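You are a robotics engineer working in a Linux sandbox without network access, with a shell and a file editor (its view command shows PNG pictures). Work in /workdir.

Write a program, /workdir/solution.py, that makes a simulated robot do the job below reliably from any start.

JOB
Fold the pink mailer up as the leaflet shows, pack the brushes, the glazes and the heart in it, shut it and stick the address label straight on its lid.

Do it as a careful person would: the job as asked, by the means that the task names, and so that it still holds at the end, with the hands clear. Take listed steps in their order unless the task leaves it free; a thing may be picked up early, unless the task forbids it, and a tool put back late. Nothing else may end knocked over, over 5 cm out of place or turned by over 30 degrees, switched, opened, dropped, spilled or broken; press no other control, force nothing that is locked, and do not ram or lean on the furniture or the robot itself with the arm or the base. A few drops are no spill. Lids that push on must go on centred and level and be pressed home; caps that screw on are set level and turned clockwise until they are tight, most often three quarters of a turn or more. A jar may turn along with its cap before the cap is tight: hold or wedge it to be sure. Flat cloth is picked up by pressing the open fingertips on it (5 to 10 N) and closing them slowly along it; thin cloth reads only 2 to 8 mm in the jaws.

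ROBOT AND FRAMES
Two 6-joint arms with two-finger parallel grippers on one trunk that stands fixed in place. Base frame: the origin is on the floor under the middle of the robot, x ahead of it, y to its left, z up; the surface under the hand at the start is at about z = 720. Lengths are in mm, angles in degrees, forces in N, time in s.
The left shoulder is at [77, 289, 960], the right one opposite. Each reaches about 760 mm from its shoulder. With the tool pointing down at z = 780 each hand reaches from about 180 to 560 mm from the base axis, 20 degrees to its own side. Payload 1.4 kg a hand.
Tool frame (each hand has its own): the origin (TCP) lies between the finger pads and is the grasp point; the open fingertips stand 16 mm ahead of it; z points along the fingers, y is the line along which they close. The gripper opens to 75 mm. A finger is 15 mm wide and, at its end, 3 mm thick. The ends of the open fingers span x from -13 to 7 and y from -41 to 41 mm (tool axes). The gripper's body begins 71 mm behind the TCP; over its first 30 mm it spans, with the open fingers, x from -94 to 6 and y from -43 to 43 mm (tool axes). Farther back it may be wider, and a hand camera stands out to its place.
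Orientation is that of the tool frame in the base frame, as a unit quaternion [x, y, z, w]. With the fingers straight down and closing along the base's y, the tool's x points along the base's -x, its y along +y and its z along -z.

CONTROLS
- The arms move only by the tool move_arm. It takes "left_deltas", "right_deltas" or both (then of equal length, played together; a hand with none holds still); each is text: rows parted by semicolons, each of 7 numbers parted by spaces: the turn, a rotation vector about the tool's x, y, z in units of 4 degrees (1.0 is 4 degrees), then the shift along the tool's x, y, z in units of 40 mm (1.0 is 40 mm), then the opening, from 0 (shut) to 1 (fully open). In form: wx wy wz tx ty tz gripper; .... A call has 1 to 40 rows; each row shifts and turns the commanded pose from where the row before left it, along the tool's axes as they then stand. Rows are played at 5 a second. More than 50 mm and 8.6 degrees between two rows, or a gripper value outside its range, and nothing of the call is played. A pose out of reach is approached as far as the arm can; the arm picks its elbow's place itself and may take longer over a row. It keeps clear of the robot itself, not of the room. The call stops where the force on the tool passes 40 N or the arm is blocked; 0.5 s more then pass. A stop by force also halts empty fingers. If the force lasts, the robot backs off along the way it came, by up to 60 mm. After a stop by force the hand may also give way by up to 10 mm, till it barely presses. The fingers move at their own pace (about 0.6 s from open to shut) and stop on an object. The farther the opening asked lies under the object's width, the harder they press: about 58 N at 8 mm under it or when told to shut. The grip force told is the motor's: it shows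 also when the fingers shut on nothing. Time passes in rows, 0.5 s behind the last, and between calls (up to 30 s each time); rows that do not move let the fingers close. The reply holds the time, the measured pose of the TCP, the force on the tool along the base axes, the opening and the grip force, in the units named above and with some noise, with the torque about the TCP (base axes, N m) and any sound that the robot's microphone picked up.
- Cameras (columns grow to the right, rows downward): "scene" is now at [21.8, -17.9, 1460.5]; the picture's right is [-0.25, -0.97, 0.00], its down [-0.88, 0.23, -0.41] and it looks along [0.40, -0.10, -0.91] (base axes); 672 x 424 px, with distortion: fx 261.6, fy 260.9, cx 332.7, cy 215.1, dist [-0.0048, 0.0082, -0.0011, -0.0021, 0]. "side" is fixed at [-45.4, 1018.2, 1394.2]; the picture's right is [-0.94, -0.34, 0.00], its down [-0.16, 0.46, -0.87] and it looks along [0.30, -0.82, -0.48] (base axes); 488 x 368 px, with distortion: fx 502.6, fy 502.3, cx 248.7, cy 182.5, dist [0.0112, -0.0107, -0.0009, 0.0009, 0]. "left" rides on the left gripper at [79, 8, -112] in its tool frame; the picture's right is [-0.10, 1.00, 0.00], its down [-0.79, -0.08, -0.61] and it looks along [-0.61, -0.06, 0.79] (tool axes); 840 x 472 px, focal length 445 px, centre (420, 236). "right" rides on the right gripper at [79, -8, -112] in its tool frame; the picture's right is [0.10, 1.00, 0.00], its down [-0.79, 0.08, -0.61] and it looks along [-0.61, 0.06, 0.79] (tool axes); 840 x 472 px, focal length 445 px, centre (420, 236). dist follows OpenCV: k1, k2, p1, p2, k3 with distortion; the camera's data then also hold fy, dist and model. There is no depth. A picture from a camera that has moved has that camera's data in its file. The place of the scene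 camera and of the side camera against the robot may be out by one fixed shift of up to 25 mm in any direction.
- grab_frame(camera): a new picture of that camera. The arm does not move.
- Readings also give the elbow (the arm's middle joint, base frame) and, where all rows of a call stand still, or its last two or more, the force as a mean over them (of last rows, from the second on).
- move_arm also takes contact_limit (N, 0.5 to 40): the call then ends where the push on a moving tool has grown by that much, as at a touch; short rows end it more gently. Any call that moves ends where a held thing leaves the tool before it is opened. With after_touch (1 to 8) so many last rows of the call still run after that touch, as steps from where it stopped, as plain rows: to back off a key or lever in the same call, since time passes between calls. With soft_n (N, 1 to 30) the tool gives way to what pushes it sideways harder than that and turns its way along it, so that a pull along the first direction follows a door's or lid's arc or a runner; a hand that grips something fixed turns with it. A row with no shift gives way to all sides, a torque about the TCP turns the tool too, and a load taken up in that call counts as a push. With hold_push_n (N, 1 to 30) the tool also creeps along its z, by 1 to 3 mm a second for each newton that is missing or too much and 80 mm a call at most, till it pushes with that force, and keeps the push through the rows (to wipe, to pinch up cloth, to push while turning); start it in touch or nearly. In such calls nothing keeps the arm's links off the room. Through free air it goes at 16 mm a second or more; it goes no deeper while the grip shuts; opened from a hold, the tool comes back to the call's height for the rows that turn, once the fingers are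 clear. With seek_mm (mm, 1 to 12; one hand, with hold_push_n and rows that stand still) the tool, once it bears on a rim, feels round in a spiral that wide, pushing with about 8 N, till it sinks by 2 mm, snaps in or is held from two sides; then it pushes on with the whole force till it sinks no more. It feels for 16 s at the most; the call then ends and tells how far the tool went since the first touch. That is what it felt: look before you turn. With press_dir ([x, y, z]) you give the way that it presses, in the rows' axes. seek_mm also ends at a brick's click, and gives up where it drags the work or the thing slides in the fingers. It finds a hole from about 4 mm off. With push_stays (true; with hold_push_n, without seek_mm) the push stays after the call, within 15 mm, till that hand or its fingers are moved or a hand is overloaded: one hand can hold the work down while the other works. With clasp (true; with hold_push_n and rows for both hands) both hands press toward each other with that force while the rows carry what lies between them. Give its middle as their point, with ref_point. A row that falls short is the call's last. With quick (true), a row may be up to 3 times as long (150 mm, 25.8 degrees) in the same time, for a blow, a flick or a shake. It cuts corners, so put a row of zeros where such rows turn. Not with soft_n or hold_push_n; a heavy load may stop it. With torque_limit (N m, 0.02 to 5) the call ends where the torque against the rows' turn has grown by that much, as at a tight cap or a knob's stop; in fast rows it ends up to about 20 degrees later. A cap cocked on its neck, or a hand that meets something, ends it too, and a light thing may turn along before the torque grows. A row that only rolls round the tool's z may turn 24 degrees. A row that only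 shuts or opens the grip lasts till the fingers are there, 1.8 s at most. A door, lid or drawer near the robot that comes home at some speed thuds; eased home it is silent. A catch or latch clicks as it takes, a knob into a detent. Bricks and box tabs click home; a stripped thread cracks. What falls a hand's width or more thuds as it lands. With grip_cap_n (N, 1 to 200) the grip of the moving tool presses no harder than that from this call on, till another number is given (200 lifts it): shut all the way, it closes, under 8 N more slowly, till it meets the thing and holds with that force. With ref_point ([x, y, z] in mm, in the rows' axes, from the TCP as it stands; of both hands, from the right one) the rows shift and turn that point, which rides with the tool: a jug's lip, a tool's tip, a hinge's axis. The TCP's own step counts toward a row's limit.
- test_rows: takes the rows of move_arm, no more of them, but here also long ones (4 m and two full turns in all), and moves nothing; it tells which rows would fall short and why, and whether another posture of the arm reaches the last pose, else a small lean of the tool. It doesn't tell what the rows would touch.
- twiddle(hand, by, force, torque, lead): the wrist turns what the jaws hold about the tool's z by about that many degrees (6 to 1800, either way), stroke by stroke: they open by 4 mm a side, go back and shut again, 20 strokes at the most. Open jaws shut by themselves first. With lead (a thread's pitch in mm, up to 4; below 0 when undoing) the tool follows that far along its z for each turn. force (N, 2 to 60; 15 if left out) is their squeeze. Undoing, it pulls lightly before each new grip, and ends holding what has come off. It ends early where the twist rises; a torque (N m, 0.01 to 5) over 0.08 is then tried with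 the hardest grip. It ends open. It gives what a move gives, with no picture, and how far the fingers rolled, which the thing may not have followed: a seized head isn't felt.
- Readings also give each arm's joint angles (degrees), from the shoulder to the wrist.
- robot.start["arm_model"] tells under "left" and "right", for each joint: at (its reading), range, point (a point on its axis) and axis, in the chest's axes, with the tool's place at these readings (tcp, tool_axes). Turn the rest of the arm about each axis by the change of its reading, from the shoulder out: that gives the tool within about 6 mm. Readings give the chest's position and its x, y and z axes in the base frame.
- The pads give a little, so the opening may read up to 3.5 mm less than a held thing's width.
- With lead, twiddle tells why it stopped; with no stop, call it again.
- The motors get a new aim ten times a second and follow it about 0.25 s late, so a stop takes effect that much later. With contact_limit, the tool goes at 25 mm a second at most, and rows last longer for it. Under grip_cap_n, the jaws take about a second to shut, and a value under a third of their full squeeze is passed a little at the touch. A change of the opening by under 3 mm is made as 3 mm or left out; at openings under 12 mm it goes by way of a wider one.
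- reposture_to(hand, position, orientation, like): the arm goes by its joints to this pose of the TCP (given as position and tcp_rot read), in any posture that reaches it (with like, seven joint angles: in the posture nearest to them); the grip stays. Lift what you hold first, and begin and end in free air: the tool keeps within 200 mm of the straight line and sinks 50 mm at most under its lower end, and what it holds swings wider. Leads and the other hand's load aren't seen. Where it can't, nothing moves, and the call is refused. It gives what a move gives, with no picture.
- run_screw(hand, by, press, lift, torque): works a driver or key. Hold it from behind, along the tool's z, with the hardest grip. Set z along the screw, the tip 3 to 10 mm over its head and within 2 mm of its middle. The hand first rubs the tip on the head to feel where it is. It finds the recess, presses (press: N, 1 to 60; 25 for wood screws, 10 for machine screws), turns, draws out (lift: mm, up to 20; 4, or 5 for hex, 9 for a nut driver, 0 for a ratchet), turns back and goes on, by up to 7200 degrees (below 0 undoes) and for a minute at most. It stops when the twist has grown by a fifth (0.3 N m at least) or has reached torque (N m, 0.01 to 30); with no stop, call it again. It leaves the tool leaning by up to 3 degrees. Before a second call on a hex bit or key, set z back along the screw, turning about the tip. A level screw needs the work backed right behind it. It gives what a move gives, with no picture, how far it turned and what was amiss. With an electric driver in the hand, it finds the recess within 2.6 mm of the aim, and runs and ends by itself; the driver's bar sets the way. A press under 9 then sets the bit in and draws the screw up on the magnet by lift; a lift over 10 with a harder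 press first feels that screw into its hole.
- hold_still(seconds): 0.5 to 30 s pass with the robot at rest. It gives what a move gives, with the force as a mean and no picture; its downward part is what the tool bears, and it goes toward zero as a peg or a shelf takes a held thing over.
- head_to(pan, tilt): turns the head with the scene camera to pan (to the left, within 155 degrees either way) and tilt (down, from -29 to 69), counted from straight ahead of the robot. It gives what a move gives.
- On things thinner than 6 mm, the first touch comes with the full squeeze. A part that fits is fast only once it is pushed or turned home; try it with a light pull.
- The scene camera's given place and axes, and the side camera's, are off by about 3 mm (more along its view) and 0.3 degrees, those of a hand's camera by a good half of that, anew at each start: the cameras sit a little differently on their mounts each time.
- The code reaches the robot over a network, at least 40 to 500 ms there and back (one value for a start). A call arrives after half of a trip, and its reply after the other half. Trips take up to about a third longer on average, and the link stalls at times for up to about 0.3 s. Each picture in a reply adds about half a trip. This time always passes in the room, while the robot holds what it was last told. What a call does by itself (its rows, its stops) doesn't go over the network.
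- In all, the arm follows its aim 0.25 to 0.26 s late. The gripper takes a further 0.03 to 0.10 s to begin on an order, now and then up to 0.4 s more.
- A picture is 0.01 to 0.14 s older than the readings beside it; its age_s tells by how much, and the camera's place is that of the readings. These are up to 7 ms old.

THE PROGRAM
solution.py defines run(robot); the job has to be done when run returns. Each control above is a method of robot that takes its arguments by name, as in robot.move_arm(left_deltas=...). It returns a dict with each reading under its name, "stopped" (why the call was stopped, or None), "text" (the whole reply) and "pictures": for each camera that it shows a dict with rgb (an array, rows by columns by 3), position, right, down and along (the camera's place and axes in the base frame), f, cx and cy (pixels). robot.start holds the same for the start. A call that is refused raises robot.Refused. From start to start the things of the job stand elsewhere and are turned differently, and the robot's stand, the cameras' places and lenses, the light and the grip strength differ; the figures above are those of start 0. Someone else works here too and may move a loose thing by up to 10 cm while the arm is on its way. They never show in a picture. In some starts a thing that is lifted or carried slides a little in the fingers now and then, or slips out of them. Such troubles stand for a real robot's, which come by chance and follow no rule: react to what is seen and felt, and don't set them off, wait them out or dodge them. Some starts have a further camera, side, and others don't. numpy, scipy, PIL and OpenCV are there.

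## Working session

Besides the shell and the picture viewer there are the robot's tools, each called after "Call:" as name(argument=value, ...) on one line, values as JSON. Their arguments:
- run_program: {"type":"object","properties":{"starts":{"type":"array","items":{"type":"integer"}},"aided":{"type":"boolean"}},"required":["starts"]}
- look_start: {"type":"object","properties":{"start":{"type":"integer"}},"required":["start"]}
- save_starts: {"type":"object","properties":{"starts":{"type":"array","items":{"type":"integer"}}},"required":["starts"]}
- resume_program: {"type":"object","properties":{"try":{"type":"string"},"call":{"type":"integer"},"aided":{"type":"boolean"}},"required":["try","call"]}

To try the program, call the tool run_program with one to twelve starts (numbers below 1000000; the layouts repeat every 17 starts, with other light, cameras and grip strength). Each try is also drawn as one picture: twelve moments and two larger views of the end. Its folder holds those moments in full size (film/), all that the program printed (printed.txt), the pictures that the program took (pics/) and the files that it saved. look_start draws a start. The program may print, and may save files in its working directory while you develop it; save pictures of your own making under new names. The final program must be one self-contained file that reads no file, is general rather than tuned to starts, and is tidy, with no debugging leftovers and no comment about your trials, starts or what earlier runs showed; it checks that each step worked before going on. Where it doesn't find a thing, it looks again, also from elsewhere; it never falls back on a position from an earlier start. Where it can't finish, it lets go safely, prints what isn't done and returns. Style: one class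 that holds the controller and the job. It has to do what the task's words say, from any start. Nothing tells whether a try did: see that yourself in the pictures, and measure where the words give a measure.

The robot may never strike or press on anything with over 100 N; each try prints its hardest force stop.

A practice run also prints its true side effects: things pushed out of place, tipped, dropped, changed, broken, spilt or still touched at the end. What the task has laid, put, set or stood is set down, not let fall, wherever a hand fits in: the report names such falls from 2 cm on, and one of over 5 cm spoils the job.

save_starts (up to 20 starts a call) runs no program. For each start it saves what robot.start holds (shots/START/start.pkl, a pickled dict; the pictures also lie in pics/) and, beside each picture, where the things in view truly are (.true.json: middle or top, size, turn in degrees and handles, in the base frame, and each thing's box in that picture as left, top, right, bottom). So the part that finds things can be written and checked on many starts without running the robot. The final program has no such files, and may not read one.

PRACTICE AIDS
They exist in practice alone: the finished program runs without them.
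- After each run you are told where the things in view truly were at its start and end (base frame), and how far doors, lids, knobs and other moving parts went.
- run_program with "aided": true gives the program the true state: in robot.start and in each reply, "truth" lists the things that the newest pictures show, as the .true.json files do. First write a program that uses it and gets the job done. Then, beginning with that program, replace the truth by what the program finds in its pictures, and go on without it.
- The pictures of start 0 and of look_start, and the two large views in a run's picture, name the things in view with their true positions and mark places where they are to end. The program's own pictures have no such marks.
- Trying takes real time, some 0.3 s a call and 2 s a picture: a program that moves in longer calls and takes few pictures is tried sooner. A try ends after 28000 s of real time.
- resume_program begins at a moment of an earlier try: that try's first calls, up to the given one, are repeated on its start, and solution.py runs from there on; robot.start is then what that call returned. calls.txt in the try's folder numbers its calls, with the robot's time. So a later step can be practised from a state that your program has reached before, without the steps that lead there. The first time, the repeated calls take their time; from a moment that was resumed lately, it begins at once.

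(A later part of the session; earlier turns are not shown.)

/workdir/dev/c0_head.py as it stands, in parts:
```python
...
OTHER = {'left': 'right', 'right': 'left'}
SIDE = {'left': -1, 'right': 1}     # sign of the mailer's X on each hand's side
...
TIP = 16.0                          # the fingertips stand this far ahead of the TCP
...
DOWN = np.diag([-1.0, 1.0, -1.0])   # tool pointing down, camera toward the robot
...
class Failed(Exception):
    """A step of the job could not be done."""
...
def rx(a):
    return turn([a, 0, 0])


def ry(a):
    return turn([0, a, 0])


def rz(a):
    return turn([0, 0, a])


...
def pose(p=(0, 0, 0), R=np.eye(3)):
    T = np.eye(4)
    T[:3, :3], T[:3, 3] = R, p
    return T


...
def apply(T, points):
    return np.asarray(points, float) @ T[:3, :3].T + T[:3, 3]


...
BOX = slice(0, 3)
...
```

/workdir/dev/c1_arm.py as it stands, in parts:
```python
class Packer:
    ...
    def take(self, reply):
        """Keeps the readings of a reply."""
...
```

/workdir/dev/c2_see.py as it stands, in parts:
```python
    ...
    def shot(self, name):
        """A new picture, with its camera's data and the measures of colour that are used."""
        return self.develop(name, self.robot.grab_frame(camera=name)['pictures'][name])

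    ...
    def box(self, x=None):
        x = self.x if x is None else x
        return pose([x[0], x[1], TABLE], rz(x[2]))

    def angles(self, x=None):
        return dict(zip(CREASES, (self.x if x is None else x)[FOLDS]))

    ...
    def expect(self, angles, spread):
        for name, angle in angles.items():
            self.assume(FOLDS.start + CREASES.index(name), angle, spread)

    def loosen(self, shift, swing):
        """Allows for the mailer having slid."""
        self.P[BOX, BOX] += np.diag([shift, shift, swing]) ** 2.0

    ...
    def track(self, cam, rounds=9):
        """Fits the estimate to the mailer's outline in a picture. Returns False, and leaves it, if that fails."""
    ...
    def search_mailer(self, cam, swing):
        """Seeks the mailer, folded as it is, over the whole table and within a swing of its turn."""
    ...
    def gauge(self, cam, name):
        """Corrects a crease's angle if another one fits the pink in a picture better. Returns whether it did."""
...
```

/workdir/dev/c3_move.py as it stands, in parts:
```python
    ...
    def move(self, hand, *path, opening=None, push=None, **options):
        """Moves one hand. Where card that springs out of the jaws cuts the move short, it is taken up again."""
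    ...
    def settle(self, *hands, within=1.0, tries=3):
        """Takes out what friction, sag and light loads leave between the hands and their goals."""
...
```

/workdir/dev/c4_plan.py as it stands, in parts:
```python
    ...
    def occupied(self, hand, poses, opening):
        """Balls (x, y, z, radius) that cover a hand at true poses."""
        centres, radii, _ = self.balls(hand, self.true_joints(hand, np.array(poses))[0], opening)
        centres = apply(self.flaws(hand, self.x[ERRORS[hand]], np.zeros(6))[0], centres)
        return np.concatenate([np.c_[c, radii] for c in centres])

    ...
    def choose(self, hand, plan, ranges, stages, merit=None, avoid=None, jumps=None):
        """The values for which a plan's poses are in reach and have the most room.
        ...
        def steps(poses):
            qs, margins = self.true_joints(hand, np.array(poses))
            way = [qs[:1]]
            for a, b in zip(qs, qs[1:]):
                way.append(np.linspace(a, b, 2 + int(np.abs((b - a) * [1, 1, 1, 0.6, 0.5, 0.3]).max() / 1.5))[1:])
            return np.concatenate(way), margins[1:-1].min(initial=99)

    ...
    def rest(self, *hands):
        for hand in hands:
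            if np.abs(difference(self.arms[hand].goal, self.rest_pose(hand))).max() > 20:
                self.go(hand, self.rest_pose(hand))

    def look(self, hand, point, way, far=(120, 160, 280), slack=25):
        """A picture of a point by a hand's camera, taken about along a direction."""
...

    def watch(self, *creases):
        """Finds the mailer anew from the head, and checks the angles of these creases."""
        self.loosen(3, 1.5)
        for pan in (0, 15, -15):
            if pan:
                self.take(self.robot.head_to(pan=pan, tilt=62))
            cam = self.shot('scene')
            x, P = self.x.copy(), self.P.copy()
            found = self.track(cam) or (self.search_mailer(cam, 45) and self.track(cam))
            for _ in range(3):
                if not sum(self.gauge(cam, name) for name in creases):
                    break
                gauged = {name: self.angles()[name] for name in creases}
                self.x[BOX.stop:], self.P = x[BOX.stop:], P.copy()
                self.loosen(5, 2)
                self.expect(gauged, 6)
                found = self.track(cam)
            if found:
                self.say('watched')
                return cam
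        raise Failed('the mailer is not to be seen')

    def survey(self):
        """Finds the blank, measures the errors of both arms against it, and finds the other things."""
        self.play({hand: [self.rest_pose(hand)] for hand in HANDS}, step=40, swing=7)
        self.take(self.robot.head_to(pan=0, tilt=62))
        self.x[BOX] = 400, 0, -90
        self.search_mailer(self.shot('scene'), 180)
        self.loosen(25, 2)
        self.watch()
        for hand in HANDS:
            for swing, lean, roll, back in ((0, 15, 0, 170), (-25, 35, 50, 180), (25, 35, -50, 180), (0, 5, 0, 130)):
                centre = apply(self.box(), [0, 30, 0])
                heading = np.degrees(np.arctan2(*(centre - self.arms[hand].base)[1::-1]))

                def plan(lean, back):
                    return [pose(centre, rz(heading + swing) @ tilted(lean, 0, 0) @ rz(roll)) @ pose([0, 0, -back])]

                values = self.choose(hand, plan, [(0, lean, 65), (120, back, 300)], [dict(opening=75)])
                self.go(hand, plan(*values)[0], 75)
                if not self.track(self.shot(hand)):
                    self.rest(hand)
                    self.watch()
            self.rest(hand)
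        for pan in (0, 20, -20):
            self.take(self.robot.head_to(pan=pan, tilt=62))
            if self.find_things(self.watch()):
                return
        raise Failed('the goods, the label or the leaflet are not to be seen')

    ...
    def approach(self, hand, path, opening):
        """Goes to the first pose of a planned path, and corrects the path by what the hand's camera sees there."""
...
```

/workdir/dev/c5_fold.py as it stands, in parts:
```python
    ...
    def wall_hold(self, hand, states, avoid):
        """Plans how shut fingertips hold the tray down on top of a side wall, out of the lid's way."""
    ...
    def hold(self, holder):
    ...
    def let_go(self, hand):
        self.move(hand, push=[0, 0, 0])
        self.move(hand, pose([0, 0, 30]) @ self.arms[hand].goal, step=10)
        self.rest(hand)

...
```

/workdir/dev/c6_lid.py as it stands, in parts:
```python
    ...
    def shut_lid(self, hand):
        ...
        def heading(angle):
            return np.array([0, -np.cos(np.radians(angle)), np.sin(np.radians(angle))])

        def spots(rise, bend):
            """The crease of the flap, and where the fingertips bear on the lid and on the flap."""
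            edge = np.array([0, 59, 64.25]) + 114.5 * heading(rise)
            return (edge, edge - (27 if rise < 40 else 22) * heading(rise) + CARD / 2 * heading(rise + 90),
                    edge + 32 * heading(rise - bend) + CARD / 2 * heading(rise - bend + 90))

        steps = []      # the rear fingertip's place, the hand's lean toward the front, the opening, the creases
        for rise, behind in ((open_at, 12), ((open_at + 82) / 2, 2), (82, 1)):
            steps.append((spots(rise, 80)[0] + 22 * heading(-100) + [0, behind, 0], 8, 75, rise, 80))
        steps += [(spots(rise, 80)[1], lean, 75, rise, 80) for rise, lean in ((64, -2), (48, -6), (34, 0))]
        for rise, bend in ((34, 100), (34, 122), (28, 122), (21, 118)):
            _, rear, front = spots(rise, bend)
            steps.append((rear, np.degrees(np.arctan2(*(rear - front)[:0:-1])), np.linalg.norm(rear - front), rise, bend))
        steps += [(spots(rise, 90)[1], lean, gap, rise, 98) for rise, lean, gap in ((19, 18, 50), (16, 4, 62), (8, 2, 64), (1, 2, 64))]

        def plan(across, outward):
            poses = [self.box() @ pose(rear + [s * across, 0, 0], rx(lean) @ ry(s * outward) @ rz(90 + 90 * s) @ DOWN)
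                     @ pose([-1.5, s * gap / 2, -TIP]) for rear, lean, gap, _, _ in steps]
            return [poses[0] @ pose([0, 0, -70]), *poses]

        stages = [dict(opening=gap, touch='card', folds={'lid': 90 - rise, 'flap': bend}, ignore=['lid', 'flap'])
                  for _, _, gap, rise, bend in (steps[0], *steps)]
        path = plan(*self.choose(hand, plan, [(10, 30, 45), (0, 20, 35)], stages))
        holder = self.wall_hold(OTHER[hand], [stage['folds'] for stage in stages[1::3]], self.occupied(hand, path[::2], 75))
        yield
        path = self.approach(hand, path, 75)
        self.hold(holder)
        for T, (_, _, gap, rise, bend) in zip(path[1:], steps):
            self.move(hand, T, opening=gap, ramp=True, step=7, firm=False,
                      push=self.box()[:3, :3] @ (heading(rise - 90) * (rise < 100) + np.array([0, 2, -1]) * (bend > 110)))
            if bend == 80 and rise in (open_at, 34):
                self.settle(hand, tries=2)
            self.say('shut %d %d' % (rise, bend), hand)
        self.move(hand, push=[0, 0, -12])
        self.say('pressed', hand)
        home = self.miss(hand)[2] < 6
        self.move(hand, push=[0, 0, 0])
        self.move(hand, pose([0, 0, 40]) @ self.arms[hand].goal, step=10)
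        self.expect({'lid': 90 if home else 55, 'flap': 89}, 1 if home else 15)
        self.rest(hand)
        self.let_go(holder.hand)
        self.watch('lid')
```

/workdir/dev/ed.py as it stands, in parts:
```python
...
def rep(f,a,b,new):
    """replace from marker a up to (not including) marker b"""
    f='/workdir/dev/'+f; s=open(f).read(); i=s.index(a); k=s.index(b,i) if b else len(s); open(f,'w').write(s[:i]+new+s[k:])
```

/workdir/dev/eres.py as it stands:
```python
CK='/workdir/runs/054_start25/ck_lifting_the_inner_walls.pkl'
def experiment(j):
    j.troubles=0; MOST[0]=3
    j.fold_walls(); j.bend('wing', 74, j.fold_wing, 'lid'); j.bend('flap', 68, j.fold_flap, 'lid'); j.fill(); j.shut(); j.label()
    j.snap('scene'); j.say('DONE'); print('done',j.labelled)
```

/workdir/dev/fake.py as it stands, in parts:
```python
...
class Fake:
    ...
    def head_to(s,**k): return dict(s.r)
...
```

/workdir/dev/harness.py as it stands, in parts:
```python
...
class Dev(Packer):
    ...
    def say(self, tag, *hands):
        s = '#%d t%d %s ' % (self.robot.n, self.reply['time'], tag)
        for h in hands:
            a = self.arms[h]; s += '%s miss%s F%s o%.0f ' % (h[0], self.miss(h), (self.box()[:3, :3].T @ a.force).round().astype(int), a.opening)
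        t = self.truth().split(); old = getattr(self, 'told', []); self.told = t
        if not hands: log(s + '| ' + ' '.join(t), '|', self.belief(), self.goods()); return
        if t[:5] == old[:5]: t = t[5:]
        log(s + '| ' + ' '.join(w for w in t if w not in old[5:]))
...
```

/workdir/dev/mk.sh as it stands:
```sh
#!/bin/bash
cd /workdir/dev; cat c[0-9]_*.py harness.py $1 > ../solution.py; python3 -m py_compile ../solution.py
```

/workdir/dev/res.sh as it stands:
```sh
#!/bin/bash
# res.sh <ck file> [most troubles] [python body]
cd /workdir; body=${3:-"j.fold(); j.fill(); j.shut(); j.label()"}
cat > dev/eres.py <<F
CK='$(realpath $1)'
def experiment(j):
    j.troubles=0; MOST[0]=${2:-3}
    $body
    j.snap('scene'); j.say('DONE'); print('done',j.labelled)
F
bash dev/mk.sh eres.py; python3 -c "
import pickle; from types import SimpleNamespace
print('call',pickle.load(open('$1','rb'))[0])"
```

```bash
cd /workdir; python3 - <<'F'
import sys; sys.path.insert(0,'dev')
from ed import *
s=open('dev/c6_lid.py').read()
a=s.index("        steps = []      # the rear")
s=s[:a]+'''        steps = []      # the rear fingertip's place, the hand's lean toward the front, the opening, the creases
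        for rise, behind in ((open_at, 12), ((open_at + 82) / 2, 2), (82, 1)) if open_at > 75 else ():
            steps.append((spots(rise, 80)[0] + 22 * heading(-100) + [0, behind, 0], 8, 75, rise, 80))
        steps += [(spots(rise, 80)[1], lean, 75, rise, 80) for rise, lean in ((64, -2), (50, -6), (38, 0))
                  if rise < max(open_at + 8, 40)]
        for rise, bend in ((38, 88), (38, 101), (37, 113), (36, 124), (28, 123), (21, 118)):
            _, rear, front = spots(rise, bend)
            lean = np.degrees(np.arctan2(*(rear - front)[:0:-1]))
            steps.append((rear, lean, np.linalg.norm(rear - front), rise, bend))
        steps += [(spots(rise, 90)[1], lean, gap, rise, 98)
                  for rise, lean, gap in ((19, 18, 50), (16, 4, 62), (8, 2, 64), (1, 2, 64))]

        def plan(across, outward):
            poses = [self.box() @ pose(rear + [s * across, 0, 0], rx(lean) @ ry(s * outward) @ rz(90 + 90 * s) @ DOWN)
                     @ pose([-1.5, s * gap / 2, -TIP]) for rear, lean, gap, _, _ in steps]
            return [poses[0] @ pose([0, 0, -70]), *poses]

        stages = [dict(opening=gap, touch='card', folds={'lid': 90 - rise, 'flap': bend}, ignore=['lid', 'flap'])
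                  for _, _, gap, rise, bend in (steps[0], *steps)]
        path = plan(*self.choose(hand, plan, [(10, 30, 45), (0, 20, 35)], stages))
        holder = self.wall_hold(OTHER[hand], [stage['folds'] for stage in stages[1::3]], self.occupied(hand, path[::2], 75))
        yield
        path = self.approach(hand, path, 75)
        self.hold(holder)
        for T, (_, _, gap, rise, bend) in zip(path[1:], steps):
            push = heading(rise - 90) * (rise < 100) + heading(rise - bend - 90) * (bend - 80) / 13 * (rise > 20)
            self.move(hand, T, opening=gap, ramp=True, step=7, firm=False, push=self.box()[:3, :3] @ push)
            if rise == open_at or 30 < rise < 40:
                self.settle(hand, within=2, tries=2)
            self.say('shut %d %d' % (rise, bend), hand)
        self.move(hand, push=[0, 0, -12])
        self.say('pressed', hand)
        self.move(hand, push=[0, 0, 0])
        self.move(hand, pose([0, 0, 55]) @ self.arms[hand].goal, step=10)
        self.expect({'lid': 90, 'flap': 89}, 3)
        self.let_go(holder.hand)
        self.check_lid(hand)

    def check_lid(self, hand):
        """Sees from the side how far the lid is down."""
        self.rest(hand)
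        for hand in (hand, OTHER[hand]):
            with suppress(Failed):
                cam = self.look(hand, apply(self.box(), [0, 0, 70]), self.box()[:3, :3] @ [-SIDE[hand], 0, -0.6], (200, 240, 330))
                self.rest(hand)
                if self.refit(cam, ['lid', 'flap']):
                    self.say('lid checked')
                    return
        self.watch('lid')
'''
open('dev/c6_lid.py','w').write(s)
rep('c4_plan.py',"    def watch(self","    def survey(self",'''    def refit(self, cam, creases):
        """Fits the estimate to a picture, after checking the angles of these creases. Returns whether it fits."""
        self.loosen(3, 1.5)
        x, P = self.x.copy(), self.P.copy()
        found = self.track(cam) or (cam.name == 'scene' and self.search_mailer(cam, 45) and self.track(cam))
        for _ in range(3):
            if not sum(self.gauge(cam, name) for name in creases):
                break
            gauged = {name: self.angles()[name] for name in creases}
            self.x[BOX.stop:], self.P = x[BOX.stop:], P.copy()
            self.x[BOX] = self.x[BOX] if cam.name == 'scene' else x[BOX]
            self.loosen(5, 2)
            self.expect(gauged, 6)
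            found = self.track(cam)
        return found

    def watch(self, *creases):
        """Finds the mailer anew from the head, and checks the angles of these creases."""
        for pan in (0, 15, -15):
            if pan:
                self.take(self.robot.head_to(pan=pan, tilt=62))
            cam = self.shot('scene')
            if self.refit(cam, creases):
                self.say('watched')
                return cam
        raise Failed('the mailer is not to be seen')

''')
F
cat dev/ed.py; sed -n '1,/def expect/p' dev/c2_see.py; sed -n '/def locate/,$p' dev/c2_see.py
```

```text
def sub(f,a,b,n=1):
    f='/workdir/dev/'+f; s=open(f).read(); assert a in s,(f,a); s=s.replace(a,b) if n==0 else s.replace(a,b,n); open(f,'w').write(s)
def rep(f,a,b,new):
    """replace from marker a up to (not including) marker b"""
    f='/workdir/dev/'+f; s=open(f).read(); i=s.index(a); k=s.index(b,i) if b else len(s); open(f,'w').write(s[:i]+new+s[k:])
    # ------------------------------------------------------------ pictures

    def shot(self, name):
        """A new picture, with its camera's data and the measures of colour that are used."""
        return self.develop(name, self.robot.grab_frame(camera=name)['pictures'][name])

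    def develop(self, name, picture):
        R = Rotation.from_matrix(np.array([picture[k] for k in ('right', 'down', 'along')]).T).as_matrix()
        rgb = cv2.GaussianBlur(picture['rgb'].astype(np.float32), (0, 0), 0.8)
        light = rgb.mean(-1)
        cam = SimpleNamespace(
            name=name, told=pose(picture['position'], R), fx=picture['f'], fy=picture.get('fy', picture['f']),
            cx=picture['cx'], cy=picture['cy'], dist=picture.get('dist'), raw=picture['rgb'], rgb=rgb,
            light=light, pink=(rgb[..., 0] + rgb[..., 2] - 2 * rgb[..., 1]) / (light + 8))
        if name in HANDS:
            arm = self.arms[name]
            cam.q, cam.way, cam.load = arm.q, arm.way, self.load(name, arm.q)
        cam.hidden = self.robot_mask(cam)
        return cam

    def camera(self, cam, x=None):
        """The true pose of a picture's camera."""
        e = (self.x if x is None else x)[ERRORS[cam.name]]
        if cam.name == 'scene':
            return pose(cam.told[:3, 3] + e[:3], turn(e[3:]) @ cam.told[:3, :3])
        return self.offset(cam.name, cam.q, e, cam.way, cam.load) @ cam.told @ nudge(e[11:17])

    def robot_mask(self, cam):
        """Where the robot may hide things in a picture."""
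        T, mask = self.camera(cam), np.zeros(cam.light.shape, np.uint8)
        solids = [[(x, y, z) for x in (-100, 158) for y in (-480, 480) for z in (830, 900)]]
        for hand, arm in self.arms.items():
            for side in (-1, 1):
                solids.append(apply(self.tool(hand), [(x, side * (arm.opening / 2 + y), z) for z, back, thick in FINGER
                                                      for x in (back - 2, 9) for y in (-2, thick + 2)]))
            solids.append(apply(self.tool(hand), [(x, y, z) for x in (-95, 9) for y in (-50, 50) for z in (-50, -90)]))
            if hand != cam.name:
                p = self.chain(hand, arm.q)[1]
                solids.append(apply(self.tool(hand), [(x, y, z) for x in (0, 98) for y in (-22, 22) for z in (-104, -140)]))
                for centre in np.concatenate([np.linspace(p[a], p[b], 12) for a, b in ((0, 2), (2, 3), (3, 4))]):
                    uv, depth = project(cam, T, centre)
                    if depth > 60 and np.abs(uv).max() < 3000:
                        cv2.circle(mask, (int(uv[0]), int(uv[1])), int(cam.fx * 62 / depth), 1, -1)
        for corners in solids:
            uv, depth = project(cam, T, np.array(corners, float))
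            if (depth > 15).sum() > 3:
                cv2.fillConvexPoly(mask, cv2.convexHull(np.int32(np.clip(uv[depth > 15], -9999, 9999))), 1)
        return mask.astype(np.float32)

    # ------------------------------------------------------------ following the mailer

    def box(self, x=None):
        x = self.x if x is None else x
        return pose([x[0], x[1], TABLE], rz(x[2]))

    def angles(self, x=None):
        return dict(zip(CREASES, (self.x if x is None else x)[FOLDS]))

    def assume(self, index, value, spread):
        """Replaces one entry of the estimate."""
        self.x[index] = value
        self.P[index, :] = self.P[:, index] = 0
        self.P[index, index] = spread ** 2

    def expect(self, angles, spread):
    def locate(self, cam, name, frame, reach, swing, ground):
        """Seeks a thing within a reach and a swing of a frame, coarsely and then finely."""
        fine = np.linalg.norm(self.camera(cam)[:3, 3] - frame[:3, 3]) / cam.fx * 0.7
        coarse = max(np.ptp(LOOKS[name][0], axis=0).min() / 24, 1.4 * fine)
        frame = self.match(cam, name, frame, np.multiply(reach, (1, 1)), np.arange(-swing, swing + 1, 6), coarse, ground)[1]
        frame = self.match(cam, name, frame, (2 * coarse,) * 2, np.arange(-6, 6.1, 2), (coarse * fine) ** 0.5, ground)[1]
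        return self.match(cam, name, frame, (coarse,) * 2, np.arange(-1.5, 1.6, 0.5), fine, ground)

    def keep(self, name, T):
        """Notes where the top of a thing is, and the room that it takes up."""
        self.places[name] = T
        if name in GOODS:
            self.things[name] = block(T, GOODS[name].length, GOODS[name].width, -GOODS[name].height, 0)
        elif name == 'leaflet':
            self.things[name] = prism(T @ pose(R=rx(-25)), oblong(440, 300, 150), -200, 310)
        else:
            self.things[name] = prism(T, *{'board': (oblong(174, 244), -BOARD, 0), 'label': (oblong(56, 82), -4, 3),
                                           'feeder': (oblong(124, 122, 45), -FEEDER, 0)}[name])

    def find_things(self, cam):
        """Finds the furnishings, the board, the goods and the feeder in a picture of the whole table."""
        view = self.top_view(cam, cam.rgb * (1 - cam.hidden[..., None]), pose([550, 0, TABLE]), (350, 900), 5.0)
        x, y, light = np.arange(200, 901, 5), np.arange(-900, 901, 5), view.mean(-1)
        green = (view[..., 1] - view[..., 0]) / (light + 8)
        table, wood = (green > 0) & (light > 60), (green < -0.1) & (view[..., 2] < 0.9 * view[..., 1])
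        middle, far = np.abs(y) < 450, x > 450
        off = (table[middle].sum(0) < 0.15 * wood[middle].sum(0)) & (x < 450)
        self.edge = x[off].max(initial=0) + 5
        bare = table[:, far].sum(1) < 0.1 * (light[:, far] > 0).sum(1)
        for hand, s in SIDE.items():
            side = np.abs(y[bare & (-s * y > 400)]).min(initial=900) + 30
            self.things[hand + ' furniture'] = block(pose([800, -s * (side + 300), 0]), 800, 600, 0, 900 if s < 0 else 2000)
        for name, centre, top, reach, swing, ground in (
                ('leaflet', (720, 0), 0, (300, 250), 42, GREEN), ('feeder', (420, -420), FEEDER, 280, 66, GREEN),
                ('glazes', (450, 330), BOARD + GOODS['glazes'].height, 330, 180, WOOD)):
            score, T = self.locate(cam, name, pose([*centre, TABLE + top], rz(-90)), reach, swing, ground)
            self.note('found', name, '%.2f' % score, T[:3, 3])
            if score < 0.5:
                return False
            self.keep(name, T)
        self.keep('label', self.places['feeder'])
        board = pose([0, 0, -GOODS['glazes'].height]) @ self.places['glazes']
        self.keep('board', self.locate(cam, 'board', board, 60, 18, GREEN)[1])
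        for name, y in (('brushes', 75), ('heart', -75)):
            self.keep(name, board @ pose([0, y, GOODS[name].height], rz(-90 * (name == 'heart'))))
            self.seek(cam, name, 60, 180)
        return True

    def ground(self, point):
        """The height over the table, and the colour, of what lies under a point."""
        if (np.abs(apply(inverse(self.box()), point)[:2]) < (98, 62)).all():
            return CARD, PINK
        return (BOARD, WOOD) if distance(self.things['board'], np.array([*point[:2], TABLE + 1])) < 0 else (0, GREEN)

    def seek(self, cam, name, reach, swing):
        """Looks in a picture for one of the goods, within a reach of where it was. Returns whether it is there."""
        last, found = self.places[name], [(0.0, None)]
        for height, colour in {self.ground(last[:3, 3])} if reach < 100 else {(CARD, PINK), (BOARD, WOOD), (0, GREEN)}:
            frame = pose([0, 0, TABLE + height + GOODS[name].height - last[2, 3]]) @ last
            score, T = self.locate(cam, name, frame, reach, swing, colour)
            found.append((score - 0.15 * (self.ground(T[:3, 3])[0] != height), T))
        score, T = max(found, key=lambda entry: entry[0])
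        self.note('seek', cam.name, name, '%.2f' % score, T is not None and difference(T, last)[[0, 1, 5]])
        if score > 0.62:
            self.keep(name, T)
        return score > 0.62
```

```bash
cd /workdir; bash dev/res.sh runs/068_start25/ck_packing_the_heart.pkl 1 "del j.things['heart']; j.rest(*HANDS); j.shut(); j.label()"
```

```text
call 599
```

Call:
resume_program(try="068_start25", call=599, aided=true)

```text
start 25: the program ran to its end; ended at 1588 s after 99 calls; force stops 0; side effects: none; picture: runs/069_start25/film.png
truly, at the start (base frame, mm): pink mailer middle [375.0, -1.0, 721.0], turned -76.0 degrees; brushes middle [533.0, 399.0, 738.0], turned -58.0 degrees; pink mailer inside top [379.0, 0.0, 723.0], turned -76.0 degrees; glazes middle [471.0, 357.0, 739.0], turned -53.0 degrees; heart middle [419.0, 298.0, 738.0], turned -62.0 degrees; address label middle [413.0, -312.0, 795.0], turned -116.0 degrees; label feeder middle [453.0, -332.0, 757.0], turned -116.0 degrees; pink mailer left inner wall middle [326.0, 192.0, 721.0], turned to 0.0 degrees (shut 90.0, open 0.0); pink mailer left wall top middle [334.0, 159.0, 721.0], turned to -0.0 degrees (shut 90.0, open 0.0); pink mailer left outer wall middle [343.0, 125.0, 721.0], turned to -0.0 degrees (shut 90.0, open 0.0); pink mailer left back ear middle [432.0, 139.0, 721.0], turned to 0.0 degrees (shut 90.0, open 0.0); pink mailer left front ear middle [259.0, 94.0, 721.0], turned to -0.0 degrees (shut 90.0, open 0.0); goods board middle [471.0, 357.0, 725.0], turned -56.0 degrees; pink mailer left lid wing middle [523.0, 151.0, 721.0], turned to 0.0 degrees (shut 90.0, open 0.0); pink mailer right inner wall middle [425.0, -194.0, 721.0], turned to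 0.0 degrees (shut 90.0, open 0.0); pink mailer back wall middle [463.0, 22.0, 721.0], turned to -0.0 degrees (shut 90.0, open 0.0)
truly, at the end (base frame, mm): pink mailer middle [413.0, -34.0, 721.0], turned -88.0 degrees; brushes middle [456.0, -33.0, 731.0], turned -88.0 degrees; pink mailer inside top [417.0, -33.0, 723.0], turned -88.0 degrees; glazes middle [428.0, -34.0, 732.0], turned -88.0 degrees; heart middle [389.0, -36.0, 731.0], turned -87.0 degrees; address label middle [413.0, -60.0, 795.0], turned -93.0 degrees; label feeder middle [453.0, -332.0, 757.0], turned -116.0 degrees; pink mailer right wall top middle [416.0, -129.0, 785.0], turned to 88.7 degrees (shut 90.0, open 0.0); pink mailer right outer wall middle [416.0, -132.0, 753.0], turned to 89.6 degrees (shut 90.0, open 0.0); pink mailer right front ear middle [383.0, -130.0, 752.0], turned to 89.7 degrees (shut 90.0, open 0.0); pink mailer right inner wall middle [416.0, -125.0, 754.0], turned to 90.6 degrees (shut 90.0, open 0.0); pink mailer lid middle [414.0, -34.0, 792.0], turned to 81.8 degrees (shut 90.0, open 0.0); pink mailer tuck flap middle [357.0, -35.0, 771.0], turned to 96.6 degrees (shut 90.0, open 0.0); pink mailer front wall middle [354.0, -35.0, 753.0], turned to 89.4 degrees (shut 90.0, open 0.0); pink mailer back wall middle [472.0, -32.0, 753.0], turned to 90.7 degrees (shut 90.0, open 0.0); goods board middle [471.0, 357.0, 725.0], turned -56.0 degrees
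truly, parts that move: pink mailer left inner wall turns from 90 (shut) to 0 (open) degrees: 0 at the start, 0 to 121.8 on the way, 90.8 at the end; pink mailer left wall top turns from 90 (shut) to 0 (open) degrees: -0 at the start, -4.1 to 90 on the way, 88.5 at the end; pink mailer left outer wall turns from 90 (shut) to 0 (open) degrees: -0 at the start, -0 to 91.1 on the way, 89.6 at the end; pink mailer left back ear turns from 90 (shut) to 0 (open) degrees: 0 at the start, 0 to 100.3 on the way, 89.5 at the end; pink mailer left front ear turns from 90 (shut) to 0 (open) degrees: -0 at the start, -0 to 94.4 on the way, 89.5 at the end; pink mailer left lid wing turns from 90 (shut) to 0 (open) degrees: 0 at the start, -0.9 to 149.7 on the way, 88.8 at the end; pink mailer right inner wall turns from 90 (shut) to 0 (open) degrees: 0 at the start, 0 to 139.1 on the way, 90.6 at the end; pink mailer back wall turns from 90 (shut) to 0 (open) degrees: -0 at the start, -0.1 to 91.2 on the way, 90.7 at the end
too many troubles
```

```bash
cd /workdir; cat runs/069_start25/log.txt | sed 's/ bru \[.*hea [^;]*t0//' | cut -c1-200
```

```text
  rehearsed lid left [411.4 -31.3 -91.4] 1.95 False
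  track left 207 0.83 moved [-0.1 -0.2 -0.3]
#608 t1421 holds r miss[0.7 0.9 0.1] F[ 1 -2 12] o0 | box[410, -32, 721] y-92 t0 F89 B89 L-32 T80 lfe89 lbe89 rfe89 rbe90 lo89 lt88 li90 ro89 rt88 ri90 lw86 rw87
#609 t1424 shut 122 80 l miss[-0.2 -0.9  0.1] F[-2 -2  0] o75 | 
#610 t1426 shut 102 80 l miss[ 0.5  4.1 -1.1] F[1 3 0] o75 | B90 L-16
#611 t1428 shut 82 80 l miss[ 0.8 -0.9 -0.2] F[-1 -1  0] o75 | B91 L6
#612 t1429 shut 64 80 l miss[2.5 2.9 2.4] F[0 0 0] o75 | L21
#613 t1431 shut 50 80 l miss[0.8 7.  2.1] F[0 2 2] o75 | L33 ro90
#616 t1434 shut 38 80 l miss[1.2 2.8 0.4] F[0 1 2] o75 | L48 lw88 rw88
#619 t1438 shut 38 88 l miss[-1.3 -1.6  0.4] F[0 0 1] o43 | box[407, -31, 721] y-90 t0 L50 T97
#622 t1441 shut 38 101 l miss[-2.6 -0.2 -0.8] F[ 0 -2  1] o39 | L52 T110
#625 t1445 shut 37 113 l miss[-1.7  3.5  2.4] F[-3 -3  3] o33 | box[408, -31, 721] y-90 t0 B90 L48 T124
#628 t1448 shut 36 124 l miss[1.4 7.2 6. ] F[-1  0  3] o31 | B91 L43 T137 lw87
#629 t1450 shut 28 123 l miss[1.6 6.8 8.5] F[0 1 3] o31 | L51 T136 lw88
#630 t1451 shut 21 118 l miss[1.8 5.5 9.5] F[-1  0  4] o32 | L58 T134
#631 t1453 shut 19 98 l miss[4.2 3.4 4.3] F[-2 -1  3] o51 | L64 T104
#632 t1455 shut 16 98 l miss[5.  5.  4.2] F[-2  0  2] o62 | L67 T103
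#633 t1456 shut 8 98 l miss[5.1 4.1 4.1] F[-1  1  2] o65 | L77 T99 rw89
#634 t1457 shut 1 98 l miss[5.2 3.  4.1] F[0 2 3] o65 | L85 T94
#635 t1459 pressed l miss[ 1.  -0.9 -5.3] F[ 0  2 11] o65 | L91 T88
  realign left [ 0.3 -8.1 -3.3]
  track left 309 0.77 moved [-2.9 -0.5  1.6]
  gauge lid expected 87 likely [14. 90.] range 62282
  gauge flap expected 89 likely [ 56. 108.] range 18766
#645 t1485 lid checked | box[408, -31, 721] y-90 t0 F89 B91 L91 T88 lfe89 lbe89 rfe89 rbe90 lo89 lt88 li90 ro89 rt88 ri90 lw89 rw89 | off [ 0.4 -1.1 -0.2] lfe-4 lbe-4 rt+4
#645 t1485 STEP bending the lid by 80 degrees | box[408, -31, 721] y-90 t0 F89 B91 L91 T88 lfe89 lbe89 rfe89 rbe90 lo89 lt88 li90 ro89 rt88 ri90 lw89 rw89 | off [ 0.4 -1.1 -0.2] lfe-4 lbe-4 rt+4
MARK bending_the_lid_by_80_degrees call 645 time 1485 cpu 4
  label plan [-7.5 -0.  36.3 46.6] [167.7  18.  -17.6]
  rehearsed lid right [408.4 -32.1 -90.2] 1.05 False
  label 0.89 [-1.4 -1.2  1.5]
  label plan [-9.  -0.  35.6 46. ] [162.   14.4 -15.5]
#653 scoop 0 label [413.0, -312.0, 795.0] yaw -116.0 tilt 0 [795.0, 796.0] tip [ 391.7 -299.2  802. ] o30.7
#655 scoop 1 label [413.0, -312.0, 797.0] yaw -116.0 tilt 0 [795.0, 798.0] tip [ 397.1 -301.8  803.2] o30.7
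#657 scoop 2 label [413.0, -313.0, 800.0] yaw -116.0 tilt 0 [795.0, 804.0] tip [ 398.7 -302.4  808.5] o30.7
#659 scoop 3 label [415.0, -314.0, 803.0] yaw -119.0 tilt 7 [795.0, 812.0] tip [ 394.  -301.2  803.5] o0.2
#662 lifted label [406.0, -308.0, 849.0] yaw -120.0 tilt 40 [823.0, 874.0] tip [ 390.2 -299.9  866.4] o0.2
  track right 179 0.97 moved [0. 0. 0.]
#669 near label [420.0, -56.0, 820.0] yaw -95.0 tilt 50 [789.0, 850.0] tip [404.9 -55.5 840.5] o0.2; add [ 25.  12. 100.] y-5 t50
#671 down label [409.0, -58.0, 794.0] yaw -95.0 tilt 5 [783.0, 806.0] tip [384.6 -54.9 795.3] o0.2; add [27.  1. 74.] y-5 t5
#678 t1543 holds l miss[ 0.6 -1.   0.1] F[2 3 9] o0 | box[407, -32, 721] y-90 t0
#682 off label [404.0, -59.0, 785.0] yaw -94.0 tilt 2 [783.0, 787.0] tip [352.3 -48.1 831.9] o14.4; add [27.  -2.5 65. ] y-5 t2
  !683 ['right hand out of reach, approached as far as the arm can: row 1 (row 1: the arm would meet the other arm; short by 19.0 mm and 1.0 degrees)']
  TROUBLE sticking the label on an arm was stopped: out of reach rest:1021 go:1010 drive:818 <genexpr>:818 send:829
  realign left [-2.8 -9.9  3.5]
  track scene 447 1.00 moved [ 4.5 -0.5  2.2]
#691 t1568 watched | box[413, -34, 721] y-88 t0 F89 B90 L81 T96 lfe89 lbe89 rfe89 rbe90 lo89 lt88 li90 ro89 rt88 ri90 lw88 rw88 | off [-0.   1.4  0. ] L+5 T-8 lfe-4 lbe-4 rt+4; add [26.  -0.9 75. ] y-
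#691 t1568 STEP sticking the label on | box[413, -34, 721] y-88 t0 F89 B90 L81 T96 lfe89 lbe89 rfe89 rbe90 lo89 lt88 li90 ro89 rt88 ri90 lw88 rw88 | off [-0.   1.4  0. ] L+5 T-8 lfe-4 lbe-4 rt+4; add 
  label plan [-5.9 -0.  36.5 46.1] [132.7  20.1 -13.9]
  rehearsed lid right [413.  -32.6 -88. ] 1.06 False
  label 0.16 [-19.3  34.    6.5]
  label 0.30 [52.7 65.3  1. ]
  label 0.28 [34.9 75.8 -1.5]
  TROUBLE sticking the label on the label is not to be seen until_done:2116 perform:1166 stick_label:2093 spot_label:1983
```

View /workdir/runs/069_start25/film.png

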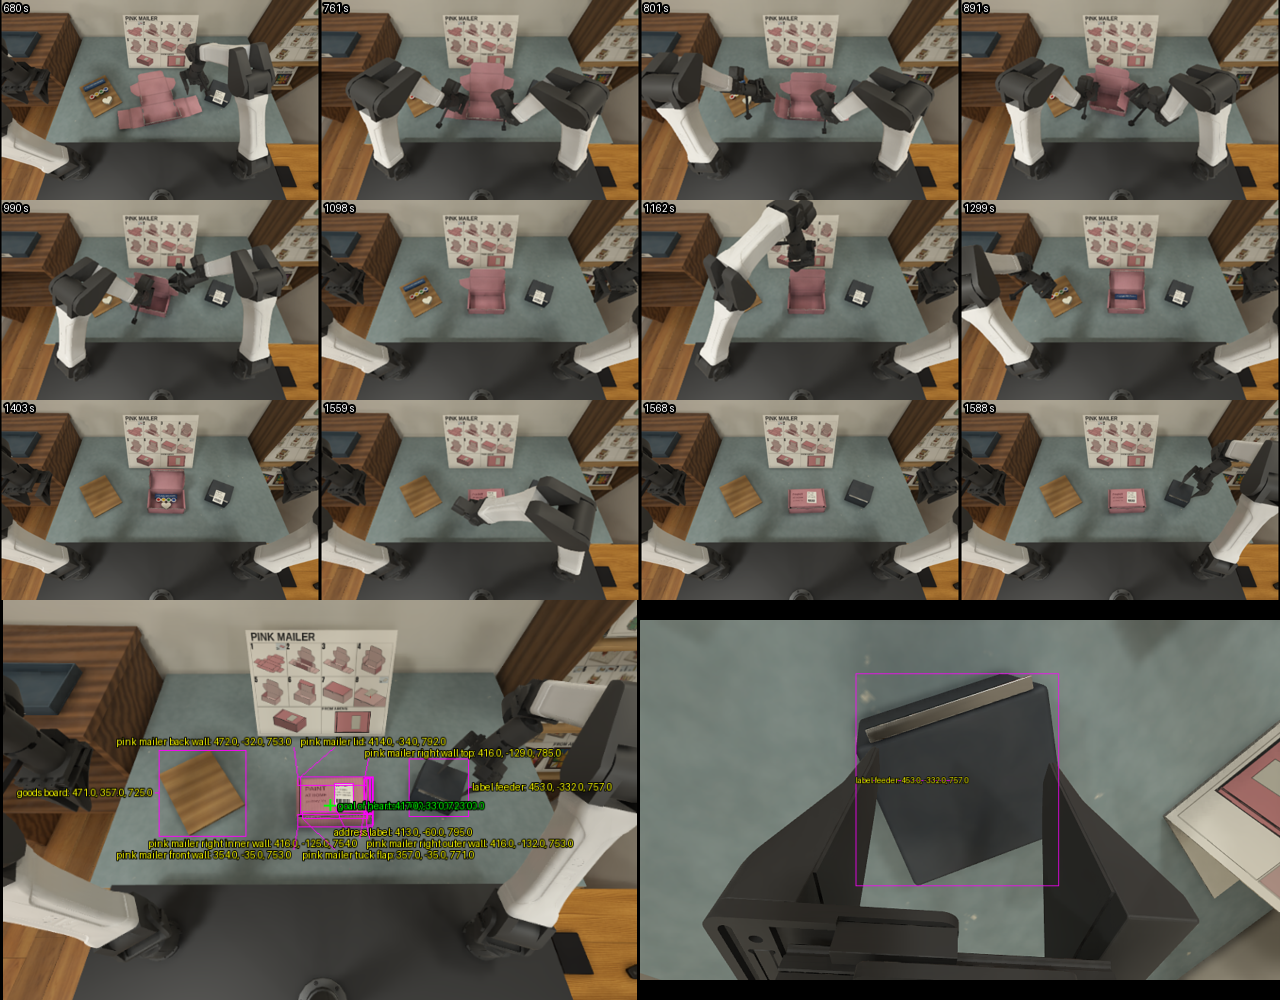

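```bash
cd /workdir; ls runs/069_start25/pics/*.png | xargs -n1 basename | tr '\n' ' '; cat dev/mont.py; sed -n '680,692p' runs/069_start25/calls.txt | cut -c1-150
```

```text
657_scene.png 659_left.png 703_left.png 706_right.png 712_right.png 714_right.png 716_right.png 718_right.png 721_right.png 723_right.png 728_right.png 730_right.png 741_right.png 751_scene.png 753_right.png 755_right.png 757_right.png 758_scene.png import sys,glob,os
from PIL import Image, ImageDraw
# usage: mont.py run cols scale [crop x0,y0,x1,y1] patterns...
run=sys.argv[1]
d=sorted(glob.glob('/workdir/runs/%s*'%run))[-1] if run!='last' else sorted(glob.glob('/workdir/runs/*'))[-1]
cols=int(sys.argv[2]); w=int(sys.argv[3]); rest=sys.argv[4:]
crop=None
if rest and rest[0].count(',')==3: crop=tuple(int(v) for v in rest[0].split(',')); rest=rest[1:]
fs=[]
for p in rest: fs+=sorted(glob.glob(d+'/'+p))
ims=[]
for f in fs:
    m=Image.open(f).convert('RGB')
    if f.endswith(('left.png','right.png')): m=m.rotate(180)
    if crop: m=m.crop(crop)
    m=m.resize((w,int(m.height*w/m.width)),Image.LANCZOS)
    ImageDraw.Draw(m).text((3,3),os.path.basename(f),fill=(255,255,0)); ims.append(m)
h=max(m.height for m in ims); rows=(len(ims)+cols-1)//cols
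W=Image.new('RGB',(cols*w,rows*h))
for i,m in enumerate(ims): W.paste(m,((i%cols)*w,(i//cols)*h))
W.save('/tmp/m.png'); print(d,len(ims),W.size)
680 1548.0 s move_arm
681 1549.3 s move_arm
682 1549.5 s grab_frame
683 1550.9 s move_arm
684 1552.0 s move_arm
685 1552.9 s move_arm
686 1553.8 s move_arm
687 1559.0 s move_arm
688 1560.3 s move_arm
689 1561.3 s move_arm
690 1568.0 s move_arm
691 1568.2 s grab_frame
692 1574.7 s move_arm
```

```bash
cd /workdir; python3 dev/mont.py 069 3 560 pics/712_right.png pics/718_right.png pics/721_right.png pics/723_right.png pics/728_right.png pics/730_right.png pics/741_right.png pics/703_left.png pics/706_right.png
```

```text
/workdir/runs/069_start25 9 (1680, 942)
```

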